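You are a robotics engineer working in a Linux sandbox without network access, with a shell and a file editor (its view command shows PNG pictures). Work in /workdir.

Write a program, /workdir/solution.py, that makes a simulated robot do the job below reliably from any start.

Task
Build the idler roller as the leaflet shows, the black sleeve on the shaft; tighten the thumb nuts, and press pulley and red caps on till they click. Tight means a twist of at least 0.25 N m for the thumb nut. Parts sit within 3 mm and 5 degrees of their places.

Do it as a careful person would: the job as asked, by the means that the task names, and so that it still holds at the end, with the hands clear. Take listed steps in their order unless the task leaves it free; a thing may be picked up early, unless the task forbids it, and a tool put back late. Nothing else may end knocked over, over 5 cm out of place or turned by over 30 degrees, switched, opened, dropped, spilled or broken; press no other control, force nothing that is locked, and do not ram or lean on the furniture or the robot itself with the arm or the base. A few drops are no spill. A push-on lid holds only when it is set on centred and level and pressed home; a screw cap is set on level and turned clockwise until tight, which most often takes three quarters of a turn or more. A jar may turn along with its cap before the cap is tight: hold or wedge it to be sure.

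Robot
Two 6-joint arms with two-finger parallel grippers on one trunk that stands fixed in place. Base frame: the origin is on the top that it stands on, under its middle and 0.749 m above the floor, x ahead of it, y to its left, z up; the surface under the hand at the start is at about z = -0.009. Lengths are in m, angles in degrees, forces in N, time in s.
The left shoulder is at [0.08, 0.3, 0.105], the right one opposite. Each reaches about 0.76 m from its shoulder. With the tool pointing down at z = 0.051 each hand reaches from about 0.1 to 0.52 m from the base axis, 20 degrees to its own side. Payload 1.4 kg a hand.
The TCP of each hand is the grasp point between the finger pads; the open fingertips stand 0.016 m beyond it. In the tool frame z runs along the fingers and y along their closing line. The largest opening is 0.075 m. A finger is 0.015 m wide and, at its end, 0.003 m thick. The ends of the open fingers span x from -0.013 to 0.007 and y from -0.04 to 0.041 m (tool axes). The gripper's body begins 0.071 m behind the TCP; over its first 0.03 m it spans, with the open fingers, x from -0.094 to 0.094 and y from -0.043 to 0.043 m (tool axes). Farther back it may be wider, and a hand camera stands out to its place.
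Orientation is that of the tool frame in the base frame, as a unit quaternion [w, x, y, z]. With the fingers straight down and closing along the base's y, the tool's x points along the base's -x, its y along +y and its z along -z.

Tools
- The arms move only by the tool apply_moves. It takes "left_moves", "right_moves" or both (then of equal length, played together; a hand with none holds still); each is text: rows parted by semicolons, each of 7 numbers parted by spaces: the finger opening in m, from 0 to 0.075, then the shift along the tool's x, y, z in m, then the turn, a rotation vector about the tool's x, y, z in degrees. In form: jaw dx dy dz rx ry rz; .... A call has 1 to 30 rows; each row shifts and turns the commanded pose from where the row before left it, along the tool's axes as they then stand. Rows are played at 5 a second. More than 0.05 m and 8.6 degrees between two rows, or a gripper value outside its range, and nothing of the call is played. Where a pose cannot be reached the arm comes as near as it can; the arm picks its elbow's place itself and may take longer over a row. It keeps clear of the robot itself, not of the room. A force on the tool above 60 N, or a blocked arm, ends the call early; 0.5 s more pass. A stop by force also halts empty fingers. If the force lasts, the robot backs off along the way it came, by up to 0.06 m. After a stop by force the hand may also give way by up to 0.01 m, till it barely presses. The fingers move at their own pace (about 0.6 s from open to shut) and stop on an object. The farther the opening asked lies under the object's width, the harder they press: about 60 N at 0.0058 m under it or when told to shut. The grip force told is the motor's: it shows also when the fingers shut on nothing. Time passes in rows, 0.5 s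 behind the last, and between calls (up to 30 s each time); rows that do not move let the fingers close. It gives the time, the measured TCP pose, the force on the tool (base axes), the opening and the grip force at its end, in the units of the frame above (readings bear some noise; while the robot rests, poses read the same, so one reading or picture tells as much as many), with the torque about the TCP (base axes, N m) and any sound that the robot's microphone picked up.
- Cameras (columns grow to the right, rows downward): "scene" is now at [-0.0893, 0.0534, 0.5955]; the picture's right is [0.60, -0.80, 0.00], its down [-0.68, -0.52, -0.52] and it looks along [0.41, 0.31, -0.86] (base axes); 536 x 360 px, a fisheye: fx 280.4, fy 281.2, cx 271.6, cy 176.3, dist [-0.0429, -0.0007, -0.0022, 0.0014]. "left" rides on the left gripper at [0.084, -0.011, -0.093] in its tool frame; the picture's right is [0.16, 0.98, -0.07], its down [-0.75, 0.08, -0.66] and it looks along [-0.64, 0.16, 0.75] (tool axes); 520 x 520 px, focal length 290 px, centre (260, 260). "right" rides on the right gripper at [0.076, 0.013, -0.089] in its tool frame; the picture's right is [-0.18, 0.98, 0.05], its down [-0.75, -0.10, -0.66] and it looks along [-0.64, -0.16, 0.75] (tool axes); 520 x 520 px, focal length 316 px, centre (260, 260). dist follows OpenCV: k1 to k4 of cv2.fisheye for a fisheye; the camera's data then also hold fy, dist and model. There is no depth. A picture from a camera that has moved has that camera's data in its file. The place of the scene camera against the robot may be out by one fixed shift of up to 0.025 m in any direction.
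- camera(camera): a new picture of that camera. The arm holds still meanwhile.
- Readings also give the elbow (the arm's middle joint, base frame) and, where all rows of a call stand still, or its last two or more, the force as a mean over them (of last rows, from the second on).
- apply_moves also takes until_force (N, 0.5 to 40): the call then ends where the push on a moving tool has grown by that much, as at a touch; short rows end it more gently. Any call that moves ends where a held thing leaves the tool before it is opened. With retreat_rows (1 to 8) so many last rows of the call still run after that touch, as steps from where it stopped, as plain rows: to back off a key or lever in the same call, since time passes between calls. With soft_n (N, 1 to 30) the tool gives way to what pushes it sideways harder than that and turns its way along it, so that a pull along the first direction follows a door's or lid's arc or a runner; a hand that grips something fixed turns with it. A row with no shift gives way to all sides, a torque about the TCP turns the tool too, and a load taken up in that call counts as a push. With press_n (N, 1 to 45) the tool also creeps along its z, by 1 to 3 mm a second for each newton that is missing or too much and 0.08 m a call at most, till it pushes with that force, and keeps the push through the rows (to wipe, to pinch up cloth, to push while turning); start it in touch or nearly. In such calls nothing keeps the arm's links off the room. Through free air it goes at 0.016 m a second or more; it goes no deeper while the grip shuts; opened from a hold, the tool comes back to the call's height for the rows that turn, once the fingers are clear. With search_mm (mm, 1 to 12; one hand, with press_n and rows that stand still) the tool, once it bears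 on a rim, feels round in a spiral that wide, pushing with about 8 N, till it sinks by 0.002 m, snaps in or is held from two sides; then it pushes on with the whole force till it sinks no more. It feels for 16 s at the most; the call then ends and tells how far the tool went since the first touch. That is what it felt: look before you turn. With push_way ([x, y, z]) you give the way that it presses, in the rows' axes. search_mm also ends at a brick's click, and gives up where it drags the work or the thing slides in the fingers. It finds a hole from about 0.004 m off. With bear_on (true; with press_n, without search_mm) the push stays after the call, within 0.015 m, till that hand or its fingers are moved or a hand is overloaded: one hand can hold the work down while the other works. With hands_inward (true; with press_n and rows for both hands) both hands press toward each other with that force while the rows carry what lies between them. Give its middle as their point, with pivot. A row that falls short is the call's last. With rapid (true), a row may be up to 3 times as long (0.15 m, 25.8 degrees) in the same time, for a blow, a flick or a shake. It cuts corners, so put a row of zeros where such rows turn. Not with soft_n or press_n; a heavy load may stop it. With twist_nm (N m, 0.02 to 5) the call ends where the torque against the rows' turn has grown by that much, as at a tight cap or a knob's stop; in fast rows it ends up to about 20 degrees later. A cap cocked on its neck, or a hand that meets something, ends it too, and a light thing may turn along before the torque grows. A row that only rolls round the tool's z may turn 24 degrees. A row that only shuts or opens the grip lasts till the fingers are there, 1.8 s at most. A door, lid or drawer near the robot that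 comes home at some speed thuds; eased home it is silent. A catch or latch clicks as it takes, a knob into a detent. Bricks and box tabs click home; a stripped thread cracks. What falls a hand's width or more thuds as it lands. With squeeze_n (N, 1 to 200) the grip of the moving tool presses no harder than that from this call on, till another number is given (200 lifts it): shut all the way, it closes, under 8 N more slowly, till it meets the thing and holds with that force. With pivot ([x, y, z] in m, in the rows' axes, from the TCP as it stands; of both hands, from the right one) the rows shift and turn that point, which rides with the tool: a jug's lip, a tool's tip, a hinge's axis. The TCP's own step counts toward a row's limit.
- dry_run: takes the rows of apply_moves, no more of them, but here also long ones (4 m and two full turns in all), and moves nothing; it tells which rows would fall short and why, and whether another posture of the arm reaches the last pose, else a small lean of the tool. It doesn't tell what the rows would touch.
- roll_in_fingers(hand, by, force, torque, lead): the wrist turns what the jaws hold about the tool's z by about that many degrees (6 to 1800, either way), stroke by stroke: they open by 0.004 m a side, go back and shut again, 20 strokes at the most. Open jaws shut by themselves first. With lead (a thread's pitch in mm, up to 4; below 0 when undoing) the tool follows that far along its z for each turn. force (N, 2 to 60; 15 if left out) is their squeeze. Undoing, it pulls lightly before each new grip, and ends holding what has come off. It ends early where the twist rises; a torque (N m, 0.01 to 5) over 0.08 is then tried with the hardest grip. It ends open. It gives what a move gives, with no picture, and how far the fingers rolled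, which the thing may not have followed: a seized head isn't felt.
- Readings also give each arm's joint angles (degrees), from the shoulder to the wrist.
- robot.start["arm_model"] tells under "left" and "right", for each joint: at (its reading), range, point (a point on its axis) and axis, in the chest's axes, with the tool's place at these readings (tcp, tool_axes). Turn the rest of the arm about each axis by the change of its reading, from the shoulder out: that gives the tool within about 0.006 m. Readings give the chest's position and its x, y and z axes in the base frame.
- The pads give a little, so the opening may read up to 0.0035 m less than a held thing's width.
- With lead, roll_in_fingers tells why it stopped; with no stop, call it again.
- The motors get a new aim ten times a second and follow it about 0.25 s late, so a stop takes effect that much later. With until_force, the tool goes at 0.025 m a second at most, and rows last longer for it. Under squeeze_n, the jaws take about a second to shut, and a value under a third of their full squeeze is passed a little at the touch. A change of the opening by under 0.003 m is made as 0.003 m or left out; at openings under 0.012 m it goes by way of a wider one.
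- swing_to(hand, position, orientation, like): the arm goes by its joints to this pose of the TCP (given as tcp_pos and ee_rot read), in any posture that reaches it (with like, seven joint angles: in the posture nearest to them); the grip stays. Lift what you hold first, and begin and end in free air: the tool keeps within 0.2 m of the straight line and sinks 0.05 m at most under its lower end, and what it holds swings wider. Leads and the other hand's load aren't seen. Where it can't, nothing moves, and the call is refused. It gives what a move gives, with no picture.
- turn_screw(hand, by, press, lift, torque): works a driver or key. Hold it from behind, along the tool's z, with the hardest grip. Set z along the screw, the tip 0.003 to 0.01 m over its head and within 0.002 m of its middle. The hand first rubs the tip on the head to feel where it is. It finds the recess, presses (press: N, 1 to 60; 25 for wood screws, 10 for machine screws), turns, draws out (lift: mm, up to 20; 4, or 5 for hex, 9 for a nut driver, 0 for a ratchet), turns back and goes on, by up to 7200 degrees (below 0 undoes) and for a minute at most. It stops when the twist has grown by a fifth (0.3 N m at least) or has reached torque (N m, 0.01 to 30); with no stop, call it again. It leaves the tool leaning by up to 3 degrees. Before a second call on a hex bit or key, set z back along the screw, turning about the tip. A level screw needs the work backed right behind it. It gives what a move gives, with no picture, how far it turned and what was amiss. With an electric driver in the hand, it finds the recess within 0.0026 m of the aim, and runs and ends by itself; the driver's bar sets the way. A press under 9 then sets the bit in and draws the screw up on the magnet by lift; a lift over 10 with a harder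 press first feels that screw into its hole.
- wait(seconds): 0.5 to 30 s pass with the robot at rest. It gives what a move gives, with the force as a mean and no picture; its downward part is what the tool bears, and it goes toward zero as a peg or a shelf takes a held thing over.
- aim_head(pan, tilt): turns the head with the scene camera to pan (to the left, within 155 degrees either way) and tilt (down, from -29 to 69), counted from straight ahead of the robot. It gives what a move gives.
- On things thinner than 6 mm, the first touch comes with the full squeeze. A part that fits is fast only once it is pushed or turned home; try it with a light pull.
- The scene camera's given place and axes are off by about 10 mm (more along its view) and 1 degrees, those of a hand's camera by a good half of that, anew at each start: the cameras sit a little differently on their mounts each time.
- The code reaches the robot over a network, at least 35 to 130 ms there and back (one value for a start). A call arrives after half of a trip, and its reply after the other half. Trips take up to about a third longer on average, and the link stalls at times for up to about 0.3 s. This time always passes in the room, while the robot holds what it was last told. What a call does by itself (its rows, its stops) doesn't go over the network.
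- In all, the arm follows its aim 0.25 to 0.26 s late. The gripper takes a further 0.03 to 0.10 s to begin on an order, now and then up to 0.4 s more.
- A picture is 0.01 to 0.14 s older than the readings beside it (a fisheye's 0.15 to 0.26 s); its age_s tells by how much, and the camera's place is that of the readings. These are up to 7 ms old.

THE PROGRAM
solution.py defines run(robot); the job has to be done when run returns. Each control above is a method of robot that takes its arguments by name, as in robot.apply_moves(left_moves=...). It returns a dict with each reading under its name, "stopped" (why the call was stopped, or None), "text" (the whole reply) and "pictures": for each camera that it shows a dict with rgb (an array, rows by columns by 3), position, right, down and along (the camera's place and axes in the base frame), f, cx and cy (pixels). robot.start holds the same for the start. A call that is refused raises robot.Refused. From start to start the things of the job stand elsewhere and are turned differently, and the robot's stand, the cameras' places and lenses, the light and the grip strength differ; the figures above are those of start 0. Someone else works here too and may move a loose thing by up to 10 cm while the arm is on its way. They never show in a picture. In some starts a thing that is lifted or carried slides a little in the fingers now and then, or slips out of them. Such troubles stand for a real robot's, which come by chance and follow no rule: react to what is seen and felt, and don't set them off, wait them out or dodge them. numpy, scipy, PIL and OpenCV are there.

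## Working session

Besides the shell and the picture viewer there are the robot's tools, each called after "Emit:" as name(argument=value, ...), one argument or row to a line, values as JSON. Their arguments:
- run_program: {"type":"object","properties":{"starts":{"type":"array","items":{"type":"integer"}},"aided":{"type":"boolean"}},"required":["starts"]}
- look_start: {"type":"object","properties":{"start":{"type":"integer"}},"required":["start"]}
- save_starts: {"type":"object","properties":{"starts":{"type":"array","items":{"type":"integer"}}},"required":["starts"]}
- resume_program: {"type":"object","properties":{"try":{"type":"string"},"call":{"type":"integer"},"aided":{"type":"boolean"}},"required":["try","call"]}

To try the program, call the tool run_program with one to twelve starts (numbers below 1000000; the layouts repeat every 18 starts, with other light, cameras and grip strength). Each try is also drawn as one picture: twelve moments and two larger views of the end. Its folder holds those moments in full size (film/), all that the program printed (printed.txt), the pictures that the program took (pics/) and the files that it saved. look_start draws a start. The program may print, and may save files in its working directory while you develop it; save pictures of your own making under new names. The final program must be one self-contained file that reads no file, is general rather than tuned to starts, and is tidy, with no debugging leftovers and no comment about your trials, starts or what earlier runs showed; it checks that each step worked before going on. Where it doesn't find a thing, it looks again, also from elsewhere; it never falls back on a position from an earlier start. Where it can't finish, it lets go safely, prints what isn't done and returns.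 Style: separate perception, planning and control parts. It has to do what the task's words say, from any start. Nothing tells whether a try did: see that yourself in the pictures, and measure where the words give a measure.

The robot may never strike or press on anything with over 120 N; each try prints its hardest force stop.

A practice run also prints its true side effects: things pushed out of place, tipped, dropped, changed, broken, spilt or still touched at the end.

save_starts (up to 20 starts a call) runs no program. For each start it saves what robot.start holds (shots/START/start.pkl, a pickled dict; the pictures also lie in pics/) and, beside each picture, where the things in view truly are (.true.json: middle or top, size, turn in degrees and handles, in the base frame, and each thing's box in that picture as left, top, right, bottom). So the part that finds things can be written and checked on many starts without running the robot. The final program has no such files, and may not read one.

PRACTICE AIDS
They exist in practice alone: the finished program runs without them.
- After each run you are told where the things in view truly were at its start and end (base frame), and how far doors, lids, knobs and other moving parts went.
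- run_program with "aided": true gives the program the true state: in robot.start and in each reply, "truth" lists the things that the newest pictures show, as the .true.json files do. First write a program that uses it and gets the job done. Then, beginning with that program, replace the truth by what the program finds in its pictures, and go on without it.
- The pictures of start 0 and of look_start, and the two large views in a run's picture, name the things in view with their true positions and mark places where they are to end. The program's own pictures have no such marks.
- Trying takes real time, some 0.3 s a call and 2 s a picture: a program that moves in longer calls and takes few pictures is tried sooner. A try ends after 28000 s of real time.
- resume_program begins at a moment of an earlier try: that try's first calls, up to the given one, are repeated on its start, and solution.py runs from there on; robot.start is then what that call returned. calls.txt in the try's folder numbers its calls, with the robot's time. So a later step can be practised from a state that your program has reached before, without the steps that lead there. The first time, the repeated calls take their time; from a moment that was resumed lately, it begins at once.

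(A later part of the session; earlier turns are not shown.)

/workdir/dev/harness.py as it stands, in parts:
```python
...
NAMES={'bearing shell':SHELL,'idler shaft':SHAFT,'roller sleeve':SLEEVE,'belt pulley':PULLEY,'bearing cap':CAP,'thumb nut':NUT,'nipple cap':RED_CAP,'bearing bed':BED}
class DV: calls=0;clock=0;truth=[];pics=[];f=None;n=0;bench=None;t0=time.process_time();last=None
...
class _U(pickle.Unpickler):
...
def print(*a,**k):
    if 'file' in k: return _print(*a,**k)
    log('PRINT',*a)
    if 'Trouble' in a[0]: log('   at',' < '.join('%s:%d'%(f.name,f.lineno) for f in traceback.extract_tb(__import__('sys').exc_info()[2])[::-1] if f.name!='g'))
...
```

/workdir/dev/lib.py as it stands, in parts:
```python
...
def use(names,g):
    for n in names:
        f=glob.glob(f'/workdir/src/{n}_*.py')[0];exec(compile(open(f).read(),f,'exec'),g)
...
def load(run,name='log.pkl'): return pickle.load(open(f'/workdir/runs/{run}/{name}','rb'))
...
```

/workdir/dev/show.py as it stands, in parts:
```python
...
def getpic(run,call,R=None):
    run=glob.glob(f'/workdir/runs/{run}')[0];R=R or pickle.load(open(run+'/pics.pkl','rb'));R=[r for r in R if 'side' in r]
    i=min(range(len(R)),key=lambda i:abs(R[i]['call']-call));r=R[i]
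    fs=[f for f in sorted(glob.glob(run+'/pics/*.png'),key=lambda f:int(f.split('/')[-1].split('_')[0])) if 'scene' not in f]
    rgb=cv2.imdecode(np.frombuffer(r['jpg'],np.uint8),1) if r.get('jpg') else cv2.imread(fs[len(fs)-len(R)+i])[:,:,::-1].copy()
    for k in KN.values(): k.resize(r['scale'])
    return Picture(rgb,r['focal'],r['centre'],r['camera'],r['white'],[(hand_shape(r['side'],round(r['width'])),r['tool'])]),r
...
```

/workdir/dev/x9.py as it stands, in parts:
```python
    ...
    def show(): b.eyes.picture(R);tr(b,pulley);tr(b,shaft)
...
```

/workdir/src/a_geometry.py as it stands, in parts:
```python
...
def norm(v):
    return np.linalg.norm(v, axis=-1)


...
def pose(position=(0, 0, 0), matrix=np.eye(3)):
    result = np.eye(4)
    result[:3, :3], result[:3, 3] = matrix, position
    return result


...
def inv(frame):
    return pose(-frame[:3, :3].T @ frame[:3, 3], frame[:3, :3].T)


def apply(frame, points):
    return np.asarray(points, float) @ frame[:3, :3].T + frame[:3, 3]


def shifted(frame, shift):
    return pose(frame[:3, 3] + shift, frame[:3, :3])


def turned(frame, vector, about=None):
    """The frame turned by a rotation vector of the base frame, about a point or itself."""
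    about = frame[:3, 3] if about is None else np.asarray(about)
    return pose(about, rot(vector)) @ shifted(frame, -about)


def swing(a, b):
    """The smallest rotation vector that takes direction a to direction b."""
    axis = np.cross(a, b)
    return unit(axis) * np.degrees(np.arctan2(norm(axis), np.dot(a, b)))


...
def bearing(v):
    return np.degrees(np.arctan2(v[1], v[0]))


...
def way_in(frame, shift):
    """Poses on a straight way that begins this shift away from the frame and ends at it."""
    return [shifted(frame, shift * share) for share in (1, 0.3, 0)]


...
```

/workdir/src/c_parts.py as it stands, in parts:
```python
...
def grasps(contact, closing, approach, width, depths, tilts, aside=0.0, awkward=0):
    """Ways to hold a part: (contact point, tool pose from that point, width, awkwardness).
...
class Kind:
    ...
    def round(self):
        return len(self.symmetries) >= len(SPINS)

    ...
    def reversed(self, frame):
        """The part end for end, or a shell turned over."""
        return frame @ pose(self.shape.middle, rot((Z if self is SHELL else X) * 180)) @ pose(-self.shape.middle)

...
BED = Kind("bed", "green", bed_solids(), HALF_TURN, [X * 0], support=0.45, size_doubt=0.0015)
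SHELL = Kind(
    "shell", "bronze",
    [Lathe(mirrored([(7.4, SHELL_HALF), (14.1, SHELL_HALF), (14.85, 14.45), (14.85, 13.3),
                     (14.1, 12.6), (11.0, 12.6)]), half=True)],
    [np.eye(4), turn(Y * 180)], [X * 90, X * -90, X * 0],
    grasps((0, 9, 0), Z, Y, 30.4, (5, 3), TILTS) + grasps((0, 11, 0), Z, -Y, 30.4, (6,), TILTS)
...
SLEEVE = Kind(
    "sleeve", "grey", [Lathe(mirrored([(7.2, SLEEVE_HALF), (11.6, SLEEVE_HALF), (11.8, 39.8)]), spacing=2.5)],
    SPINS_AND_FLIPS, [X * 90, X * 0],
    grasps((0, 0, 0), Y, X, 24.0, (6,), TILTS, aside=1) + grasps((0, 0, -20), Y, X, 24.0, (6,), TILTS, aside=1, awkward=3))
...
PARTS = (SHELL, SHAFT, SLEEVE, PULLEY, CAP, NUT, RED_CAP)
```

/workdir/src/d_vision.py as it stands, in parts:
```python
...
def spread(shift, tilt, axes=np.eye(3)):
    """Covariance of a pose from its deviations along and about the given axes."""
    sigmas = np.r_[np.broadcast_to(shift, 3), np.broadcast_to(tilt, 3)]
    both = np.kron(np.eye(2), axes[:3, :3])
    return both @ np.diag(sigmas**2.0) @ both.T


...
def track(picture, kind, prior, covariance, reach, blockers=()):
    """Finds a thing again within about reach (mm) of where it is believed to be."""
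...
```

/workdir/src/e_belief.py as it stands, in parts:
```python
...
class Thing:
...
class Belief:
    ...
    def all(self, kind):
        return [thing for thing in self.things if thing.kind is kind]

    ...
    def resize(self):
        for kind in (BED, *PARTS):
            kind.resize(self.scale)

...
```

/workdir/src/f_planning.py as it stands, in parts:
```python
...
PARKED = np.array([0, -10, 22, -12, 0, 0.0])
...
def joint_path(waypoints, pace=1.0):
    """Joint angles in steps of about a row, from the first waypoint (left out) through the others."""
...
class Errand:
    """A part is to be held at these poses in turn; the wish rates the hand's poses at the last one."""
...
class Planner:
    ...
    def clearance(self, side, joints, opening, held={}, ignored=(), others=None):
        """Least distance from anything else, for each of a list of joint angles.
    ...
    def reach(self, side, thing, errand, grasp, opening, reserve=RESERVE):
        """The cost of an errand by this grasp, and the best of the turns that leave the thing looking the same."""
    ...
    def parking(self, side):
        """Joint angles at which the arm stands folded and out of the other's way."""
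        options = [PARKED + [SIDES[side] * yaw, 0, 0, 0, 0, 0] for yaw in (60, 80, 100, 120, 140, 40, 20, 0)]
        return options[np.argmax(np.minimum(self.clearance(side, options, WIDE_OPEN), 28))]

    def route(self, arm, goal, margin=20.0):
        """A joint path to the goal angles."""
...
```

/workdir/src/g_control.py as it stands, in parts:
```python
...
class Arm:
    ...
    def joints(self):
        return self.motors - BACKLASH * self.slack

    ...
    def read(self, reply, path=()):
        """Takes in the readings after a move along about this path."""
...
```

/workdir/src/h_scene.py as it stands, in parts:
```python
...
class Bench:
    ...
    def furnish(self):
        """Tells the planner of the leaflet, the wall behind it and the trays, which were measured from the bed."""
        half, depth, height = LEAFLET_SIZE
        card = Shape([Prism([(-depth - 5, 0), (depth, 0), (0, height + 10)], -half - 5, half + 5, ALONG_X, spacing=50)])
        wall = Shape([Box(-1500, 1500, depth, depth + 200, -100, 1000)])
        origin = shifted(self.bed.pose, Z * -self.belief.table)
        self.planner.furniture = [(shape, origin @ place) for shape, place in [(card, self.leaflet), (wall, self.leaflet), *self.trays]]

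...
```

```bash
cd /workdir && cat dev/ed.py dev/lib.py dev/show.py dev/sum.sh dev/lg.sh build.py; ls dev; ls runs | tail -12
```

```text
import glob
def ed(letter,*pairs):
    p=glob.glob(f'/workdir/src/{letter}_*.py')[0] if len(letter)==1 else letter;s=open(p).read()
    for a,b in zip(pairs[::2],pairs[1::2]):
        assert s.count(a)==1,(s.count(a),a)
        s=s.replace(a,b)
    open(p,'w').write(s)
def redef(letter,text):
    """replace the def (function or method) with the same name and indent"""
    import re
    p=glob.glob(f'/workdir/src/{letter}_*.py')[0];s=open(p).read();text=text.strip('\n')
    ind,name=re.match(r'( *)def (\w+)',text).groups()
    m=list(re.finditer(rf'^{ind}def {name}\(.*\n(?:(?:{ind} .*)?\n)*',s,re.M));assert len(m)==1,(name,len(m));m=m[0]
    tail=len(m.group())-len(m.group().rstrip('\n'))
    open(p,'w').write(s[:m.start()]+text+'\n'*tail+s[m.end():])
import glob,pickle,time,sys
def src(*names):
    return ''.join(open(glob.glob(f'/workdir/src/{n}_*.py')[0]).read() for n in names)
def use(names,g):
    for n in names:
        f=glob.glob(f'/workdir/src/{n}_*.py')[0];exec(compile(open(f).read(),f,'exec'),g)
import numpy as np,cv2
np.set_printoptions(precision=2,suppress=True,linewidth=200)
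def load(run,name='log.pkl'): return pickle.load(open(f'/workdir/runs/{run}/{name}','rb'))
def grid(ims,cols,out='/workdir/v/a.png'):
    h=max(i.shape[0] for i in ims);w=max(i.shape[1] for i in ims)
    ims=[cv2.copyMakeBorder(np.ascontiguousarray(i),0,h-i.shape[0],0,w-i.shape[1],0) for i in ims]
    while len(ims)%cols: ims.append(np.zeros_like(ims[0]))
    cv2.imwrite(out,np.vstack([np.hstack(ims[i:i+cols]) for i in range(0,len(ims),cols)])[:,:,::-1])
def overlay(pic,items,size=260,text='',flip=True,gamma=.7,pad=1.25,full=False):
    """items: (shape,pose[,blockers])"""
    U=[]
    for it in items:
        i,_=pic.contour(*it);U.append(pic.trace(it[0],i,it[1])[1])
    u=U[0] if len(U) and len(U[0]) and not full else np.array([[0,0],pic.size]);c=(u.min(0)+u.max(0))/2;r=(u.max(0)-u.min(0)).max()/2*(1 if full else pad)+(0 if full else 4);s=size/2/r*(-1 if flip else 1)
    im=cv2.warpAffine(pic.rgb,np.array([[s,0,size/2-c[0]*s],[0,s,size/2-c[1]*s]]),(size,size),flags=cv2.INTER_CUBIC)
    im=(255*(im/255.)**gamma).astype(np.uint8)
    for u,col in zip(U,[(0,255,0),(255,0,255),(255,255,0),(0,255,255),(255,0,0)]*9):
        for p in ((u-c)*s+size/2): cv2.circle(im,tuple(np.round(p).astype(int).tolist()),0 if abs(s)<2.5 else 1,col,-1)
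    cv2.putText(im,text,(3,13),0,.42,(255,255,255),3);cv2.putText(im,text,(3,13),0,.42,(200,0,0))
    return im
def plot(series,w=500,h=300,title='',xl=None,yl=None,line=False):
    im=np.full((h,w,3),255,np.uint8);X=np.concatenate([np.asarray(s[0],float) for s in series]);Y=np.concatenate([np.asarray(s[1],float) for s in series])
    xl=xl or (X.min()-1e-9,X.max()+1e-9);yl=yl or (Y.min()-1e-9,Y.max()+1e-9)
    px=lambda x,y:(int(40+(x-xl[0])/(xl[1]-xl[0])*(w-50)),int(np.clip(h-20-(y-yl[0])/(yl[1]-yl[0])*(h-40),0,h-1)))
    for t in np.linspace(0,1,7):
        x=xl[0]+t*(xl[1]-xl[0]);y=yl[0]+t*(yl[1]-yl[0])
        cv2.line(im,px(x,yl[0]),px(x,yl[1]),(220,)*3);cv2.line(im,px(xl[0],y),px(xl[1],y),(220,)*3)
        cv2.putText(im,'%.3g'%x,(px(x,0)[0]-12,h-5),0,.35,0);cv2.putText(im,'%.3g'%y,(0,px(0,y)[1]+3),0,.35,0)
    for s,c in zip(series,[(255,0,0),(0,0,255),(0,160,0),(200,0,200),(0,0,0),(255,150,0),(0,200,200)]*5):
        P=[px(x,y) for x,y in zip(*s)]
        for p in P: cv2.circle(im,p,2,c,-1)
        if line: cv2.polylines(im,[np.array(P)],False,c)
    cv2.putText(im,title,(50,14),0,.5,0);return im
# show.py run cols size spec...   spec = call[:kindprefix[:pad]] ; no kind -> whole picture ; kind '-' raw zoom on the fingertips
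exec(open('/workdir/dev/lib.py').read());use('abcd',globals())
KN={k.name:k for k in (BED,*PARTS)}
def getpic(run,call,R=None):
    run=glob.glob(f'/workdir/runs/{run}')[0];R=R or pickle.load(open(run+'/pics.pkl','rb'));R=[r for r in R if 'side' in r]
    i=min(range(len(R)),key=lambda i:abs(R[i]['call']-call));r=R[i]
    fs=[f for f in sorted(glob.glob(run+'/pics/*.png'),key=lambda f:int(f.split('/')[-1].split('_')[0])) if 'scene' not in f]
    rgb=cv2.imdecode(np.frombuffer(r['jpg'],np.uint8),1) if r.get('jpg') else cv2.imread(fs[len(fs)-len(R)+i])[:,:,::-1].copy()
    for k in KN.values(): k.resize(r['scale'])
    return Picture(rgb,r['focal'],r['centre'],r['camera'],r['white'],[(hand_shape(r['side'],round(r['width'])),r['tool'])]),r
if __name__=='__main__':
    ims=[];run=sys.argv[1]
    for spec in sys.argv[4:]:
        if '_' in spec: run=spec;continue
        s=spec.split(':');P,r=getpic(run,int(s[0]));F=r['fits'];size=int(sys.argv[3])
        if len(s)>1 and s[1]=='-':
            u=P.project(apply(r['tool'],[0,0,TIP])).astype(int);h=int(s[2]) if len(s)>2 else 90;k=size/2/h
            im=cv2.warpAffine(P.rgb,np.array([[-k,0,size/2+u[0]*k],[0,-k,size/2+u[1]*k]]),(size,size),flags=cv2.INTER_CUBIC);im=(255*(im/255.)**.7).astype(np.uint8);cv2.putText(im,str(r['call']),(3,13),0,.45,(255,255,0));ims.append(im);continue
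        if len(s)>1: F=sorted(F,key=lambda f:s[1] not in f['kind'])
        items=[(KN[f['kind']].shape,P.camera@f['pose']) for f in F]
        items=[(a,b,[x for x in items if x[1] is not b]) for a,b in items]
        ims.append(overlay(P,items,size,'%d '%r['call']+' '.join('%.2f'%f['support'] for f in F[:4]),full=len(s)==1,pad=float(s[2]) if len(s)>2 else 1.6))
    grid(ims,int(sys.argv[2]))
# sum.sh runprefix : steps and troubles
for d in /workdir/runs/$1*; do echo "--- $(basename $d)"; grep -a "PRINT\|   at \|LEG\|CRASH\|Error\|END\|>>\|REFUSED" $d/log.txt | sed 's/  */ /g; s/\[ /[/g; s/\. / /g; s/\.\]/]/g; s/^ *\([0-9]*\) [0-9.]* /\1 /' | cut -c1-${W:-200}; done
# lg.sh run from [to]
awk -v a=$2 -v b=${3:-99999} '$1+0>=a && $1+0<=b' /workdir/runs/$1/log.txt | grep -v "True [0-9]*$\|False [0-9]*$\| left \[\| right \[" | sed 's/  */ /g; s/\[ /[/g; s/\. / /g; s/ \]/]/g; s/^ *\([0-9]*\) [0-9.]* /\1 /; s/ p[0-9]* / /; s/ ok / /' | cut -c1-${W:-400}
import sys,glob,base64,zlib,re
# usage: build.py [dev suffix files | checkpoint.pkl | code ...]
s=''.join(open(f).read() for f in sorted(glob.glob('/workdir/src/?_*.py')))
for f in sys.argv[1:]:
    if f.endswith('.pkl'): s+='\nCK=%r\nCK_CALL=%d\n'%(base64.b64encode(zlib.compress(open(f,'rb').read())),int(re.findall(r'ck(\d+)',f)[0]))
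    else: s+='\n\n'+(open(f).read() if f.endswith('.py') else f+'\n')
s=s.rstrip('\n')+'\n'
compile(s,'solution.py','exec');open('/workdir/solution.py','w').write(s);print(len(s.split('\n')),'lines',len(s),'bytes')
base0.py
bedfits.pkl
collect007.py
conv007.py
ed.py
eng0.py
fing.pkl
fitbed.py
fitbed2.py
fitfing.py
fitfing2.py
fitfing3.py
fitfing4.py
fitparts.py
harness.py
kin0.py
kinerr.py
kinerr2.py
kinpool.py
layouts.pkl
ld.py
lg.sh
lib.py
obs.pkl
show.py
sum.sh
testdet.py
testhead.py
topview.py
truehand.py
views.pkl
world.py
x0.py
x1.py
x2.py
x3.py
x4.py
x4a.py
x5.py
x6.py
x7.py
x8.py
x9.py
040_start8
041_start11
042_start11
043_start11
044_start11
045_start11
046_start11
047_start11
048_start1
048_start16
048_start2
048_start8
```

```bash
cd /workdir && sh dev/sum.sh 048_start1; sh dev/lg.sh 048_start1 181 262
```

```text
--- 048_start1
89 LEG shell [106 628 4] left [9] None
119 LEG shell [125 573 4] left [9] None
149 LEG shaft [283 598 11] left [16] None
181 LEG sleeve [201 621 16] left [5] [120 -30 4]
207 LEG sleeve [122 -31 4] right [1] None
338 PRINT Trouble with the sleeve: the sleeve does not sit at its place.
338 at confirm:2065 < leave:2311 < slide_on_sleeve:2418 < persist:2282
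367 PRINT Trouble with the sleeve: the right arm has no room where it should go.
367 at route:1503 < travel:1817 < picture_of:1824 < survey:1928 < fetch:2127 < thread:2356 < slide_on_sleeve:2397 < persist:2282
396 PRINT Trouble with the sleeve: the right arm has no room where it should go.
396 at route:1503 < travel:1817 < picture_of:1824 < survey:1928 < fetch:2127 < thread:2356 < slide_on_sleeve:2397 < persist:2282
396 END cpu 44.24
--- 048_start16
118 LEG shell [553 382 9] left [5] None
169 PRINT Trouble with the right lower shell: the shell does not go into its seat.
169 at lay_lower_shell:2318 < persist:2282
185 LEG shell [555 379 9] left [5] None
236 PRINT Trouble with the right lower shell: the shell does not go into its seat.
236 at lay_lower_shell:2318 < persist:2282
252 LEG shell [556 377 10] left [5] None
283 LEG shell [592 424 10] left [17] [210 120 13]
306 LEG shell [209 121 5] left [11] None
345 LEG shaft [659 249 14] left [12] None
383 LEG sleeve [629 338 22] left [3] [210 90 10]
409 LEG sleeve [210 89 10] right [3] None
412 PRINT Trouble with the sleeve: no free way for the right arm.
412 at route:1528 < travel:1817 < take:2081 < fetch:2138 < thread:2356 < slide_on_sleeve:2397 < persist:2282
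417 LEG sleeve [210 89 10] right [3] None
420 PRINT Trouble with the sleeve: no free way for the right arm.
420 at route:1528 < travel:1817 < take:2081 < fetch:2138 < thread:2356 < slide_on_sleeve:2397 < persist:2282
425 LEG sleeve [210 89 10] right [3] None
428 PRINT Trouble with the sleeve: no free way for the right arm.
428 at route:1528 < travel:1817 < take:2081 < fetch:2138 < thread:2356 < slide_on_sleeve:2397 < persist:2282
428 END cpu 55.53
181 bed s0.75 v0.64 [0.2 0.7 0.2 -0 -0.1 0] m1
181 shaft s0.78 v0.52 [-0.2 -0.3 -1.5 0.2 0.1 -0.1] m0
181 measure True shaft [-10.2 -0.2 34.3]
181 TRUTH shaft [-8.2 0.3 35] -164.0 90 belief [-10.2 -0.2 34.3]
181 == RESULT 3 True she[57.3 0.2 28]/0 she[-56 0.5 28]/0 sha[-8.2 0.3 35]/90 bed [0.316, 0.326, 0.021] 106.0
181 == CHECKPOINT the shaft cpu 18.17
181 == STEP 4 the sleeve
184 sleeve s0.88 v1.00 [-0.9 -0.7 0.6 0.1 -0.1 0.1] m1
186 sleeve s0.85 v1.00 [0 0.3 0.6 0 0.2 -0] m1
186 settle True 0 [-0.6 -0.9 -3.3 -0 -0.3 -0.1]
188 sleeve s0.83 v1.00 [-0.4 0 0.5 -0.5 1 -0.1] m3
191 settle True 3 [0.4 -0.4 0.3 -0.7 1.1 -0.3]
192 grip 23.5 24.05 [0.3 0 0.3 0 0 0]
194 sleeve s0.85 v0.81 [0.3 -0.4 0.5 -1.4 -0.4 0.6] m1
194 sleeve s0.85 v0.81 [0.4 -0.5 0.7 -1.5 -0.5 0.6] m0
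198 sleeve s0.85 v0.81 [0 0 0 0 0 -0.] m0
198 sleeve s0.85 v0.81 [-0 0.1 0 0 0 -0] m0
202 settle False 3 [-0.8 0.3 -1.9 0.1 0.7 0.1]
207 sleeve s0.92 v1.00 [2.4 0.5 -0.2 0 0 -0.1] m1
214 sleeve s0.89 v1.00 [1.5 -3.3 0 -0.8 0.1 -0.2] m3
216 sleeve s0.88 v1.00 [0.4 -0.4 0.2 -0.3 0 -0.1] m1
216 settle True 0 [-1.2 -0.8 -0.5 0.2 -0.3 0.3]
218 sleeve s0.76 v1.00 [0.6 -0.2 -0.3 0.3 0.1 0.2] m5
220 settle True 2 [-0.7 -0.2 -0.4 0 -0.2 -0.1]
221 grip 23.0 24.02 [-0.5 0 -0.4 0 0 0]
223 sleeve s0.76 v0.81 [-0.3 -0.5 -0.3 0.3 0.1 -0.3] m1
223 sleeve s0.77 v0.81 [-0.3 -0.5 -0.3 0.3 0.1 -0.3] m1
226 bed s0.85 v0.47 [-1.3 0.2 0.5 0.2 0.1 0.2] m2
226 shaft NOT SEEN s0.00 v0.00 [0 0 0 0 0 0.] m0
226 measure False shaft [-11 0 35.]
226 TRUTH shaft [-8.2 0.3 35] -164.0 90 belief [-11 -0 35.]
227 bed s0.84 v0.48 [-0.6 -1.1 -1 0.3 0.2 -0.1] m45
227 sleeve s0.79 v0.81 [-0.1 0 -0 -0 -0 0] m0
227 sleeve s0.79 v0.81 [-0.1 0.1 -0 -0.1 -0 0] m0
229 bed s0.76 v0.42 [0.4 1 1.4 0.1 -0.1 0] m2
229 sleeve s0.82 v0.81 [-0 -0 -0 -0 -0 -0.] m0
229 sleeve s0.82 v0.81 [-0 -0.1 -0 -0 -0 -0] m0
234 bed s0.80 v0.86 [1 0.9 0.6 0.1 0.3 -0.2] m6
234 shaft s0.80 v0.84 [0.7 -1.5 0.4 0.1 0 -0.1] m0
234 measure True shaft [-8.9 -0 35.1]
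234 TRUTH shaft [-9.2 0.6 35] -164.0 90 belief [-8.9 -0 35.1]
236 bed s0.80 v0.80 [0 0.2 0.5 0 0.2 0] m3
236 shaft s0.78 v0.84 [0 0.4 0.4 0 0 -0.1] m0
236 measure True shaft [-8.8 -0 35.1]
236 TRUTH shaft [-9.2 0.6 35] -164.0 90 belief [-8.8 -0 35.1]
238 bed s0.81 v0.80 [0.1 0.2 0.2 0 0.1 0] m1
238 shaft s0.76 v0.82 [-0 0.3 0.2 -0 -0 -0] m0
238 measure True shaft [-8.9 -0 35.1]
238 TRUTH shaft [-9.2 0.6 35] -164.0 90 belief [-8.9 -0 35.1]
239 settle True 1 [0.6 -0.2 0.5 -0.5 0.2 -0]
240 bed s0.78 v0.19 [-2.6 0.5 0.3 0.1 -0.1 0.5] m8
240 sleeve s0.82 v0.81 [0 -0 0 0.3 0.1 0.1] m2
240 sleeve s0.81 v0.81 [0 -0.1 0 0.4 0.1 0.1] m0
246 settle False 6 [-2.2 -1.7 -0.7 -0.1 -1.3 -0.2]
247 bed s0.57 v0.42 [2.4 1.1 1.1 0.1 -0.2 -0.1] m12
247 sleeve s0.74 v0.81 [0 -0 0 0.1 0 0] m0
247 sleeve s0.74 v0.81 [0 -0.1 0 0.1 0 0] m0
253 settle False 6 [-1 -1.2 -1.3 -0.1 -0.4 -0.7]
254 bed s0.60 v0.38 [-0.1 1.1 0.2 -0.1 -0.1 0.2] m6
254 sleeve s0.78 v0.81 [0 -0 -0 -0 -0 -0.] m0
254 sleeve s0.78 v0.81 [0 -0 -0 -0 -0 -0.1] m0
260 settle False 6 [-0.8 -1.5 -0.8 0.3 -0.2 -0.5]
261 bed s0.56 v0.38 [-0 0.3 -0.1 -0 0 0.1] m1
261 sleeve s0.81 v0.81 [0 -0 0 0 0 -0.] m0
261 sleeve s0.81 v0.81 [0 -0.1 0.1 0.1 0 -0.1] m0
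```

```bash
cd /workdir && cat dev/world.py; cat dev/truehand.py
```

```text
exec(open('/workdir/dev/lib.py').read());use('abcdef',globals())
LAY=pickle.load(open('/workdir/dev/layouts.pkl','rb'))
def world(k,s=.975):
    B=Belief();B.values['scale'][0]=s;B.resize();t=[t for t in LAY[k] if t['name']=='bearing bed'][0];B.values['table'][0]=t['foot_top_z'][0]*1000
    bed=Thing(BED,None,True);B.put(bed,pose((t['centre'][0]*1000,t['centre'][1]*1000,B.table),rot(Z*(t['yaw']%180-180))))
    return B,bed,Planner(B,{})
def axis(x,s): return pose((x*s,0,(AXIS_Z-.3)*s))@ALONG_X
# truehand.py run : hand pose against the bed by vision, for each picture
import sys;A=sys.argv[1:];__name__='x'
exec(open('/workdir/dev/show.py').read())
R=load(A[0],'pics.pkl');first={}
for r in R:
    if 'side' not in r or len(A)>1 and not int(A[1])<=r['call']<=int(A[2]): continue
    P,r=getpic(A[0],r['call'],R);bed=[t for n,t in r['things'] if n=='bed'][0]
    bl=[(KN[n].shape,t) for n,t in r['things'] if n!='bed' and gap(t,bed)[0]<120]
    f=track(P,BED,bed,spread(8,4),25,bl);T=inv(f.pose)@r['tool'];U=inv(bed)@r['tool']
    T0,U0,q0=first.setdefault(r['side'],(T,U,r['joints']))
    d=np.linalg.solve(jacobian(r['side'],q0,r['tool'][:3,3]),difference(bed@T,bed@T0))
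    print(r['call'],r['side'],'%.2f'%f.support,'tip',apply(T,[1,0,TIP]).round(1),'believed',apply(U,[1,0,TIP]).round(1),'true dq',d.round(1),'read',(r['joints']-q0).round(1))
```

```bash
cd /workdir && python dev/show.py 048_start1 3 420 226 229 236 240 254 268; ls runs/048_start1 runs/048_start1/film
```

```text
runs/048_start1:
calls.txt
ck0089.pkl
ck0119.pkl
ck0149.pkl
ck0181.pkl
film
film.png
log.txt
pics
pics.pkl
printed.txt
solution.py

runs/048_start1/film:
00_0s.png
01_19s.png
02_41s.png
03_79s.png
04_108s.png
05_136s.png
06_175s.png
07_218s.png
08_277s.png
09_363s.png
10_449s.png
11_547s.png
```

View /workdir/v/a.png

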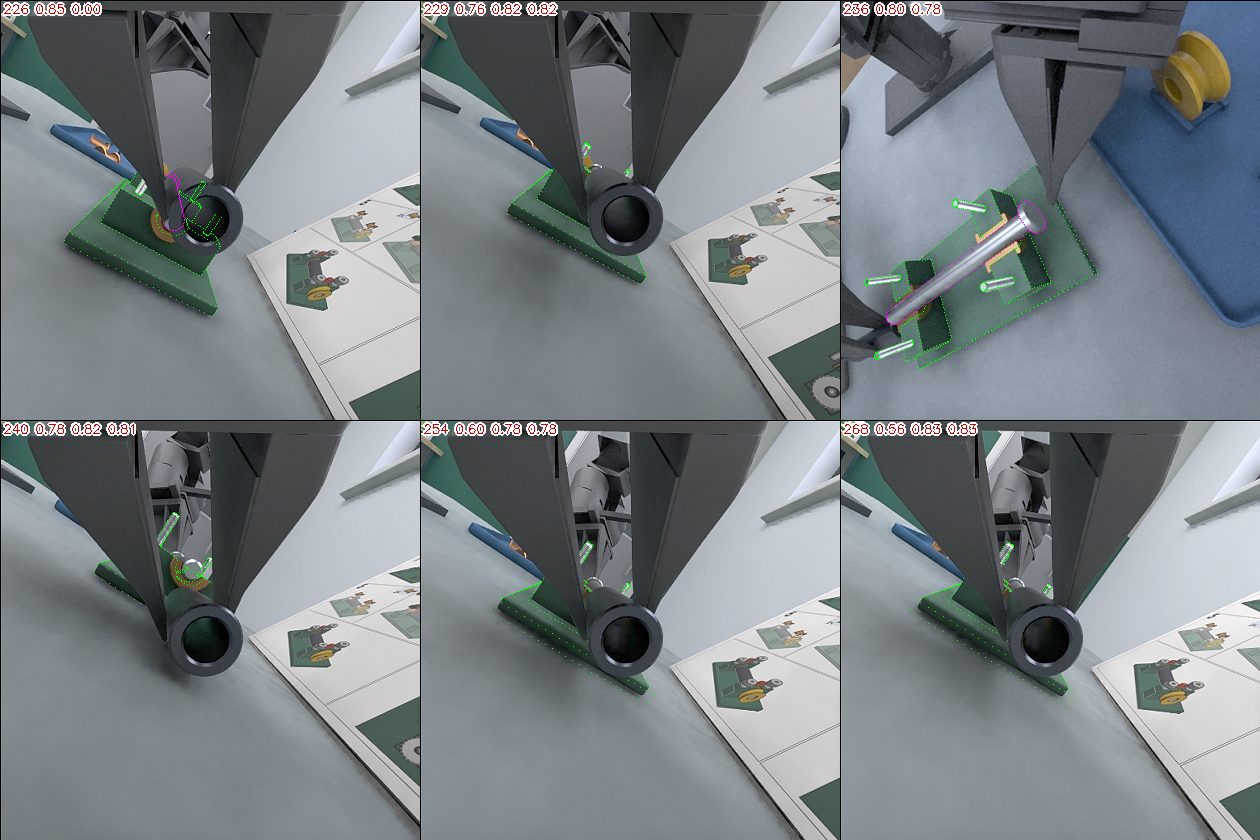

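```bash
cd /workdir && cat > /tmp/t1.py <<'E'
import sys;__name__='x'
exec(open('/workdir/dev/show.py').read())
R=load('048_start1','pics.pkl')
for r in R:
    if r.get('side')=='right' and 225<=r['call']<=290:
        bed=[t for n,t in r['things'] if n=='bed'][0];sl=[t for n,t in r['things'] if n=='sleeve'][0]
        T=inv(bed)@sl;C=inv(bed)@r['camera']
        print(r['call'],r['joints'].round(1),'sleeve',T[:3,3].round(1),T[:3,2].round(2),'cam',C[:3,3].round(), 'tool z',(inv(bed)@r['tool'])[:3,2].round(2))
E
python /tmp/t1.py; sed -n 225,243p runs/048_start1/calls.txt | cut -c1-260
```

```text
226 [ 61.2  33.2   2.  -84.8   7.9  51.3] sleeve [122.5  -8.6  60.7] [-1.    0.   -0.04] cam [241. -31.  76.] tool z [-0.61  0.46 -0.64]
227 [ 61.2  33.2   2.  -84.8   7.9  51.3] sleeve [122.9  -7.9  60.7] [-1.    0.   -0.05] cam [241. -31.  76.] tool z [-0.61  0.46 -0.64]
229 [ 59.5  32.2   7.3 -89.    9.6  52. ] sleeve [138.9  -7.3  47.4] [-1.    0.   -0.04] cam [257. -30.  62.] tool z [-0.61  0.46 -0.64]
240 [ 59.8  36.5   8.1 -94.6   6.5  51.5] sleeve [140.    1.4  16.5] [-1.    0.04 -0.05] cam [257. -26.  32.] tool z [-0.59  0.5  -0.64]
247 [ 61.7  36.9   5.3 -94.7   6.4  51.3] sleeve [116.4  -0.5  32.9] [-1.    0.02 -0.02] cam [235. -25.  44.] tool z [-0.62  0.5  -0.61]
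254 [ 61.3  36.9   4.9 -94.7   7.6  51.2] sleeve [115.9  -0.5  33.7] [-1.    0.01 -0.  ] cam [235. -24.  44.] tool z [-0.63  0.49 -0.6 ]
261 [ 61.2  36.9   4.9 -94.7   8.   51.8] sleeve [116.4  -0.5  33.7] [-1.   -0.   -0.01] cam [235. -23.  44.] tool z [-0.63  0.49 -0.6 ]
268 [ 61.2  36.9   4.9 -94.7   8.   51.8] sleeve [116.6  -0.6  33.8] [-1. -0. -0.] cam [235. -23.  44.] tool z [-0.63  0.49 -0.6 ]
275 [ 61.2  36.9   4.9 -94.7   8.   51.8] sleeve [116.7  -0.6  33.8] [-1.  0. -0.] cam [236. -24.  44.] tool z [-0.63  0.49 -0.6 ]
282 [ 61.2  36.9   4.9 -94.7   8.   51.8] sleeve [116.8  -0.6  33.8] [-1.  0. -0.] cam [236. -24.  44.] tool z [-0.63  0.49 -0.6 ]
225 322.9 s apply_moves
226 323.0 s camera
227 323.2 s camera
228 324.6 s apply_moves
229 324.7 s camera
230 326.4 s apply_moves
231 328.5 s apply_moves
232 330.3 s swing_to
233 334.5 s apply_moves
234 334.6 s camera
235 336.4 s apply_moves
236 336.4 s camera
237 338.0 s apply_moves
238 338.0 s camera
239 339.4 s apply_moves
240 339.4 s camera
241 340.7 s apply_moves
242 341.9 s apply_moves
243 343.0 s apply_moves
```

View /workdir/runs/048_start1/film/08_277s.png

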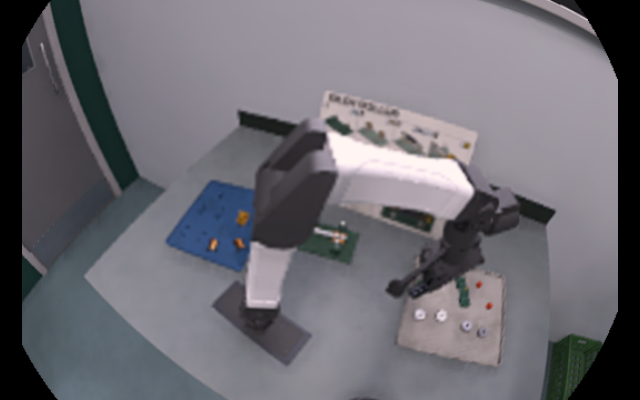

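```bash
cd /workdir && ls runs/048_start16/*.pkl; cat > dev/off.py <<'E'
# offline: load a checkpoint;  b=loadck(path)
exec(open('/workdir/dev/lib.py').read());use('abcdefghij',globals())
import os;os.chdir('/tmp')
exec(open('/workdir/dev/harness.py').read());DV.robot=None;print=_print
def loadck(p):
    b=_U(open('/workdir/runs/'+p,'rb')).load();b.belief.resize();b.furnish();return b
def at_call(b,run,call):
    """puts things and arms as they were in the picture nearest to the call"""
    R=[r for r in load(run,'pics.pkl') if 'side' in r];r=min(R,key=lambda r:abs(r['call']-call))
    K={k.name:k for k in (BED,*PARTS)};b.belief.things=[b.bed]+[Thing(K[n],p) for n,p in r['things'] if n!='bed']
    for s,a in b.arms.items():
        a.slack=np.zeros(6);a.motors=a.aim=r['joints'] if s==r['side'] else b.planner.parking(s)
    return r
E
cat > /tmp/t2.py <<'E'
exec(open('/workdir/dev/off.py').read())
b=loadck('048_start16/ck0383.pkl');r=at_call(b,'048_start16',409);P=b.planner
for s,a in b.arms.items(): a.motors=P.parking(s);print(s,a.motors)
sl=b.belief.all(SLEEVE)[0];print(b.bed.pose[:3,3],bearing(b.bed.pose[:,0]))
g=SLEEVE.grasps[3]
c,t=P.reach('right',sl,Errand(way_in(sl.pose,Z*45)),g,35);print(c)
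tool=shifted(sl.pose@t@g,Z*45);q=b.belief.joints('right',tool);print(q,tool)
a=b.arms['right'];path=joint_path([a.joints,q],.4);print(P.clearance('right',[a.joints]+path,54).round())
try: print(len(P.route(a,q)))
except Trouble as e: print(e)
E
python /tmp/t2.py; sh dev/lg.sh 048_start16 405 420
```

```text
runs/048_start16/ck0118.pkl
runs/048_start16/ck0283.pkl
runs/048_start16/ck0342.pkl
runs/048_start16/ck0383.pkl
runs/048_start16/pics.pkl
left [ 60. -10.  22. -12.   0.   0.]
right [-100.  -10.   22.  -12.    0.    0.]
[376.2  105.64  -1.81] -148.4838699806504
0.3750901447322957
[ 68.19  23.34  -0.73 -45.47   9.68  20.79] [[  0.    -1.    -0.   209.42]
 [ -0.94  -0.     0.34  87.53]
 [ -0.34   0.    -0.94  63.61]
 [  0.     0.     0.     1.  ]]
[117. 117. 117. 116. 116. 115.  28.  22.  15.   9.   3.  -3.  -8. -14. -19. -24. -29. -33. -37. -42. -45. -49. -52. -55. -58. -61. -63. -66. -69. -73. -76. -79. -82. -84. -86. -87. -89. -89. -90.
 -90. -90. -89. -88. -86. -85. -82. -80. -77. -74. -70. -66. -61. -56. -51. -45. -39. -33. -31. -39. -46. -54. -50. -46. -54. -49. -49. -52. -55. -51. -41. -32. -23. -15.  -7.   2.  10.  19.  28.
  38.  48.  56.  64.  65.  47.  46.  47.  48.  38.  30.  27.  27.  28.  32.  33.  29.  29.  30.  34.]
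no free way for the right arm
409 sleeve s0.93 v1.00 [0.3 -0.7 -0.5 0.4 0.1 0.2] m1
412 PRINT Trouble with the sleeve: no free way for the right arm.
412 at route:1528 < travel:1817 < take:2081 < fetch:2138 < thread:2356 < slide_on_sleeve:2397 < persist:2282
417 bed s0.78 v0.89 [0.9 0.4 1 -0.1 -0.1 0.2] m1
420 PRINT Trouble with the sleeve: no free way for the right arm.
420 at route:1528 < travel:1817 < take:2081 < fetch:2138 < thread:2356 < slide_on_sleeve:2397 < persist:2282
```

```bash
cd /workdir && cat dev/topview.py; ls shots/16/pics; cat > /tmp/t3.py <<'E'
exec(open('/workdir/dev/off.py').read())
b=loadck('048_start16/ck0383.pkl');L=b.bed.pose@b.leaflet;print(L[:3,3],bearing(L[:,0]))
LAY=pickle.load(open('/workdir/dev/layouts.pkl','rb'))
for k in sorted(LAY) if isinstance(LAY,dict) else range(len(LAY)):
    print(k,[(t['name'][:12],np.round(np.array(t['centre'][:2])*1000).tolist(),t['yaw']) for t in LAY[k] if t['name'] not in NAMES or t['name']=='bearing bed'])
E
python /tmp/t3.py
```

```text
exec(open('/workdir/dev/world.py').read())
ims=[]
for k in range(18):
    st=pickle.load(open(f'shots/{k}/start.pkl','rb'));d=st['pictures']['scene'];B,bed,P=world(k)
    xs=np.arange(800,-150,-4.);ys=np.arange(750,-750,-4.);G=np.stack([*np.meshgrid(xs,ys,indexing='ij'),np.full((len(xs),len(ys)),B.table)],-1)
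    C=apply(inv(camera_frame(d)),G);r=norm(C[...,:2]);th=np.arctan2(r,C[...,2]);td=th*(1+sum(c*th**(2*i+2) for i,c in enumerate(d['dist'])))
    u=C[...,0]/r*td*d['f']+d['cx'];v=C[...,1]/r*td*d['fy']+d['cy']
    im=cv2.remap(d['rgb'],np.float32(u),np.float32(v),1);im=(255*(im/255.)**.6).astype(np.uint8)
    px=lambda p:(int((750-p[1])/4),int((800-p[0])/4))
    for s in SIDES: cv2.circle(im,px(arm_base(s)),460//4,(255,255,0),1);cv2.circle(im,px(arm_base(s)),3,(255,0,0),-1)
    cv2.line(im,px((150,750)),px((150,-750)),(255,0,255));cv2.putText(im,str(k),(5,20),0,.7,(255,0,0),2);ims.append(im)
grid(ims,4)
000_left.json
000_left.png
000_left.true.json
000_right.json
000_right.png
000_right.true.json
000_scene.json
000_scene.png
000_scene.true.json
[ 553.92 -111.49   -1.82] -138.48386996306914
0 [('bearing bed', [358.0, 183.0], -113.0), ('idler shaft ', [407.0, 443.0], -100.0), ('idler cap tr', [286.0, -131.0], -105.0), ('idler roller', [621.0, 136.0], -103.0)]
1 [('bearing bed', [316.0, 326.0], 106.0), ('idler roller', [558.0, 267.0], -81.0), ('idler cap tr', [330.0, -65.0], -76.0)]
2 [('bearing bed', [360.0, -157.0], -102.0)]
3 [('bearing bed', [276.0, 97.0], -83.0), ('idler cap tr', [324.0, -246.0], -81.0), ('idler shaft ', [295.0, 375.0], -93.0)]
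4 [('bearing bed', [328.0, 81.0], -95.0), ('idler shaft ', [360.0, 353.0], -88.0)]
5 [('bearing bed', [328.0, 126.0], -94.0), ('idler shaft ', [314.0, 408.0], -100.0), ('idler cap tr', [394.0, -157.0], -67.0), ('idler roller', [613.0, 203.0], -82.0)]
6 [('bearing bed', [365.0, 18.0], -117.0), ('idler shaft ', [439.0, 374.0], -111.0)]
7 [('bearing bed', [337.0, 106.0], -99.0)]
8 [('bearing bed', [300.0, 84.0], -90.0), ('idler cap tr', [338.0, -268.0], -106.0), ('idler shaft ', [311.0, 393.0], -85.0)]
9 [('bearing bed', [380.0, 138.0], -119.0), ('idler shaft ', [565.0, 379.0], -123.0), ('idler cap tr', [232.0, -75.0], -128.0)]
10 [('bearing bed', [302.0, 182.0], -90.0)]
11 [('bearing bed', [368.0, -191.0], 105.0)]
12 [('bearing bed', [243.0, -221.0], -107.0), ('idler roller', [505.0, -395.0], -94.0), ('idler shaft ', [264.0, 66.0], -86.0), ('idler cap tr', [230.0, -522.0], -99.0)]
13 [('bearing bed', [306.0, 54.0], -99.0)]
14 [('bearing bed', [314.0, -187.0], -90.0)]
15 [('bearing bed', [326.0, 137.0], -97.0), ('idler cap tr', [387.0, -212.0], -81.0), ('idler shaft ', [340.0, 419.0], -97.0)]
16 [('bearing bed', [384.0, 113.0], -148.0), ('idler shaft ', [589.0, 321.0], -133.0), ('idler cap tr', [185.0, -119.0], -129.0)]
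17 [('bearing bed', [347.0, 160.0], -108.0), ('idler cap tr', [173.0, -86.0], -123.0), ('idler roller', [590.0, 42.0], -123.0)]
```

View /workdir/runs/048_start16/film/00_0s.png

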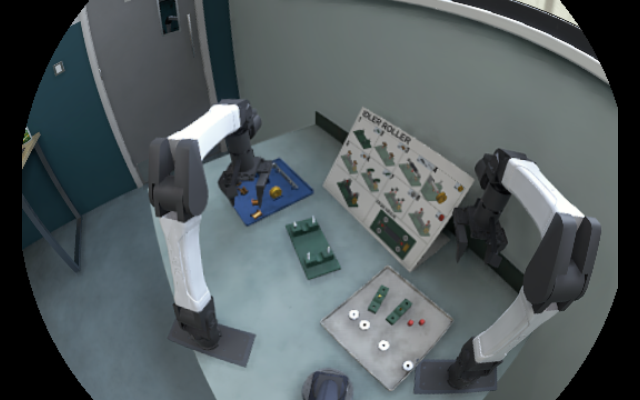

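```bash
cd /workdir && cat > /tmp/t2.py <<'E'
exec(open('/workdir/dev/off.py').read())
for c in ('0118','0283','0383'):
    b=loadck('048_start16/ck%s.pkl'%c);P=b.planner;print(b.arms['right'].motors)
print(P.clearance('right',[PARKED+[y,0,0,0,0,0] for y in range(-140,81,10)],75).round())
E
python /tmp/t2.py
```

```text
[-100.08   -9.81   22.38  -12.28   -0.58    0.09]
[-100.09   -9.81   22.4   -12.27   -0.59    0.1 ]
[-100.09   -9.8    22.41  -12.28   -0.59    0.1 ]
[115. 116. 116. 117. 117. 118.  17.   1.  -7.  -7.  -8.  -4.   8.  28. 121.  21.  25.  43.  87. 105.  84.  41.  -3.]
```

View /workdir/runs/048_start16/film.png

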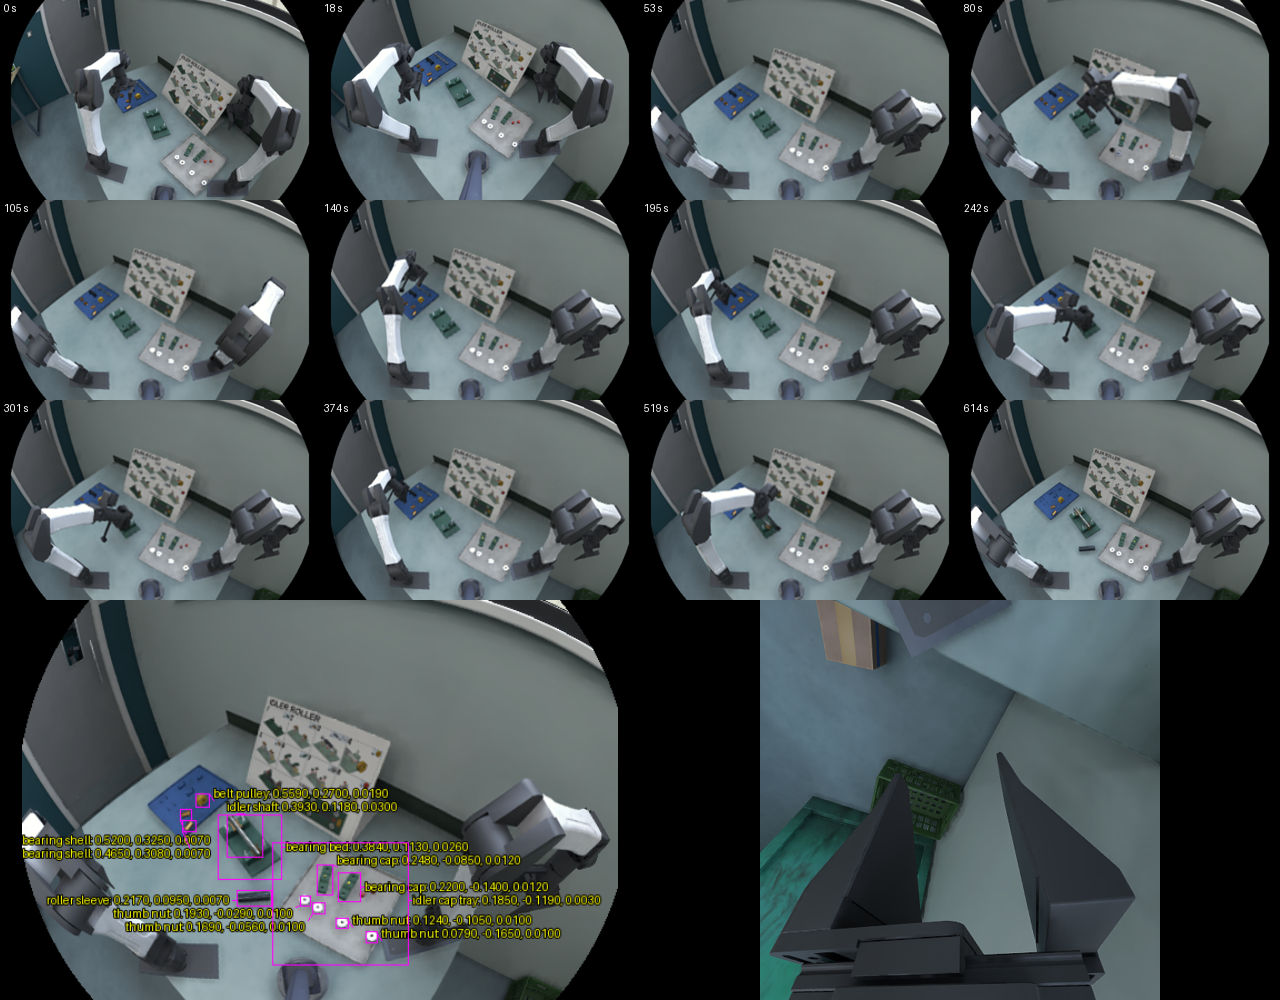

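```bash
cd /workdir && cat > /tmp/t4.py <<'E'
import sys;__name__='x'
exec(open('/workdir/dev/show.py').read())
rows=[]
for run in sorted(glob.glob('/workdir/runs/0[34]*')):
    run=run.split('/')[-1]
    try: R=load(run,'pics.pkl')
    except: continue
    R=[r for r in R if 'side' in r and 'things' in r]
    for r in R[::3]:
        T=[t for t in r['truth'] if t['name']=='bearing shell']
        F=[f for f in r['fits'] if f['kind']=='shell']
        if not T or not F: continue
        bed=[t for n,t in r['things'] if n=='bed'][0]
        try: P,_=getpic(run,r['call'],R)
        except: continue
        for f in F[:4]:
            p=P.camera@f['pose'];m=apply(p,SHELL.shape.middle)
            if m[2]-r['table']>20 or abs(p[2,2])>.7 or norm(m-r['tool'][:3,3])<30: continue
            t=min(T,key=lambda t:norm(np.array(t['centre'])*1000-m))
            if norm(np.array(t['centre'])*1000-m)>22: continue
            up=p[2,1]<0;lv=turned(p,swing(p[:3,1],Z*(-1 if up else 1)),m);d,u=(SHELL.reversed(lv),lv) if up else (lv,SHELL.reversed(lv))
            D=spread(4,(2,2,8))
            fd=track(P,SHELL,d,D,8)
            if fd.shown<.6: continue
            su=[track(P,SHELL,turned(u,u[:3,2]*k,m),D+spread(0,(0,0,8),u),8).support for k in (-24,-12,0,12,24)]
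            rows.append((t['tilt'],norm(m-P.eye),f['support'],fd.support,su[2],max(su),up))
A=np.array(rows,float);print(len(A))
for name,s in (('true up',A[:,0]<70),('true down',A[:,0]>110)):
    for near in (1,0):
        B=A[s&((A[:,1]<200)==near)]
        if len(B): print(name,'near' if near else 'far',len(B),'up0-down',np.percentile(B[:,4]-B[:,3],[0,5,25,50,75,95,100]),'upbest-down',np.percentile(B[:,5]-B[:,3],[0,5,25,50,75,95,100]),'gain same',np.percentile(np.where(B[:,6],B[:,5],B[:,3])-B[:,2],[50,90,100]))
E
time python /tmp/t4.py
```

```text
76
true up near 12 up0-down [0.17 0.18 0.25 0.28 0.34 0.57 0.6 ] upbest-down [0.25 0.25 0.27 0.3  0.35 0.57 0.6 ] gain same [0.01 0.14 0.23]
true up far 26 up0-down [0.18 0.19 0.25 0.31 0.43 0.55 0.61] upbest-down [0.18 0.22 0.26 0.31 0.44 0.56 0.61] gain same [0.   0.04 0.13]
true down near 15 up0-down [-0.4  -0.37 -0.26 -0.12  0.02  0.06  0.1 ] upbest-down [-0.37 -0.35 -0.21 -0.05  0.02  0.06  0.1 ] gain same [0.   0.02 0.17]
true down far 23 up0-down [-0.43 -0.38 -0.29 -0.18 -0.01  0.04  0.06] upbest-down [-0.33 -0.32 -0.22 -0.15 -0.01  0.04  0.06] gain same [0.   0.02 0.11]
real	0m7.958s
user	0m7.952s
sys	0m0.144s
```

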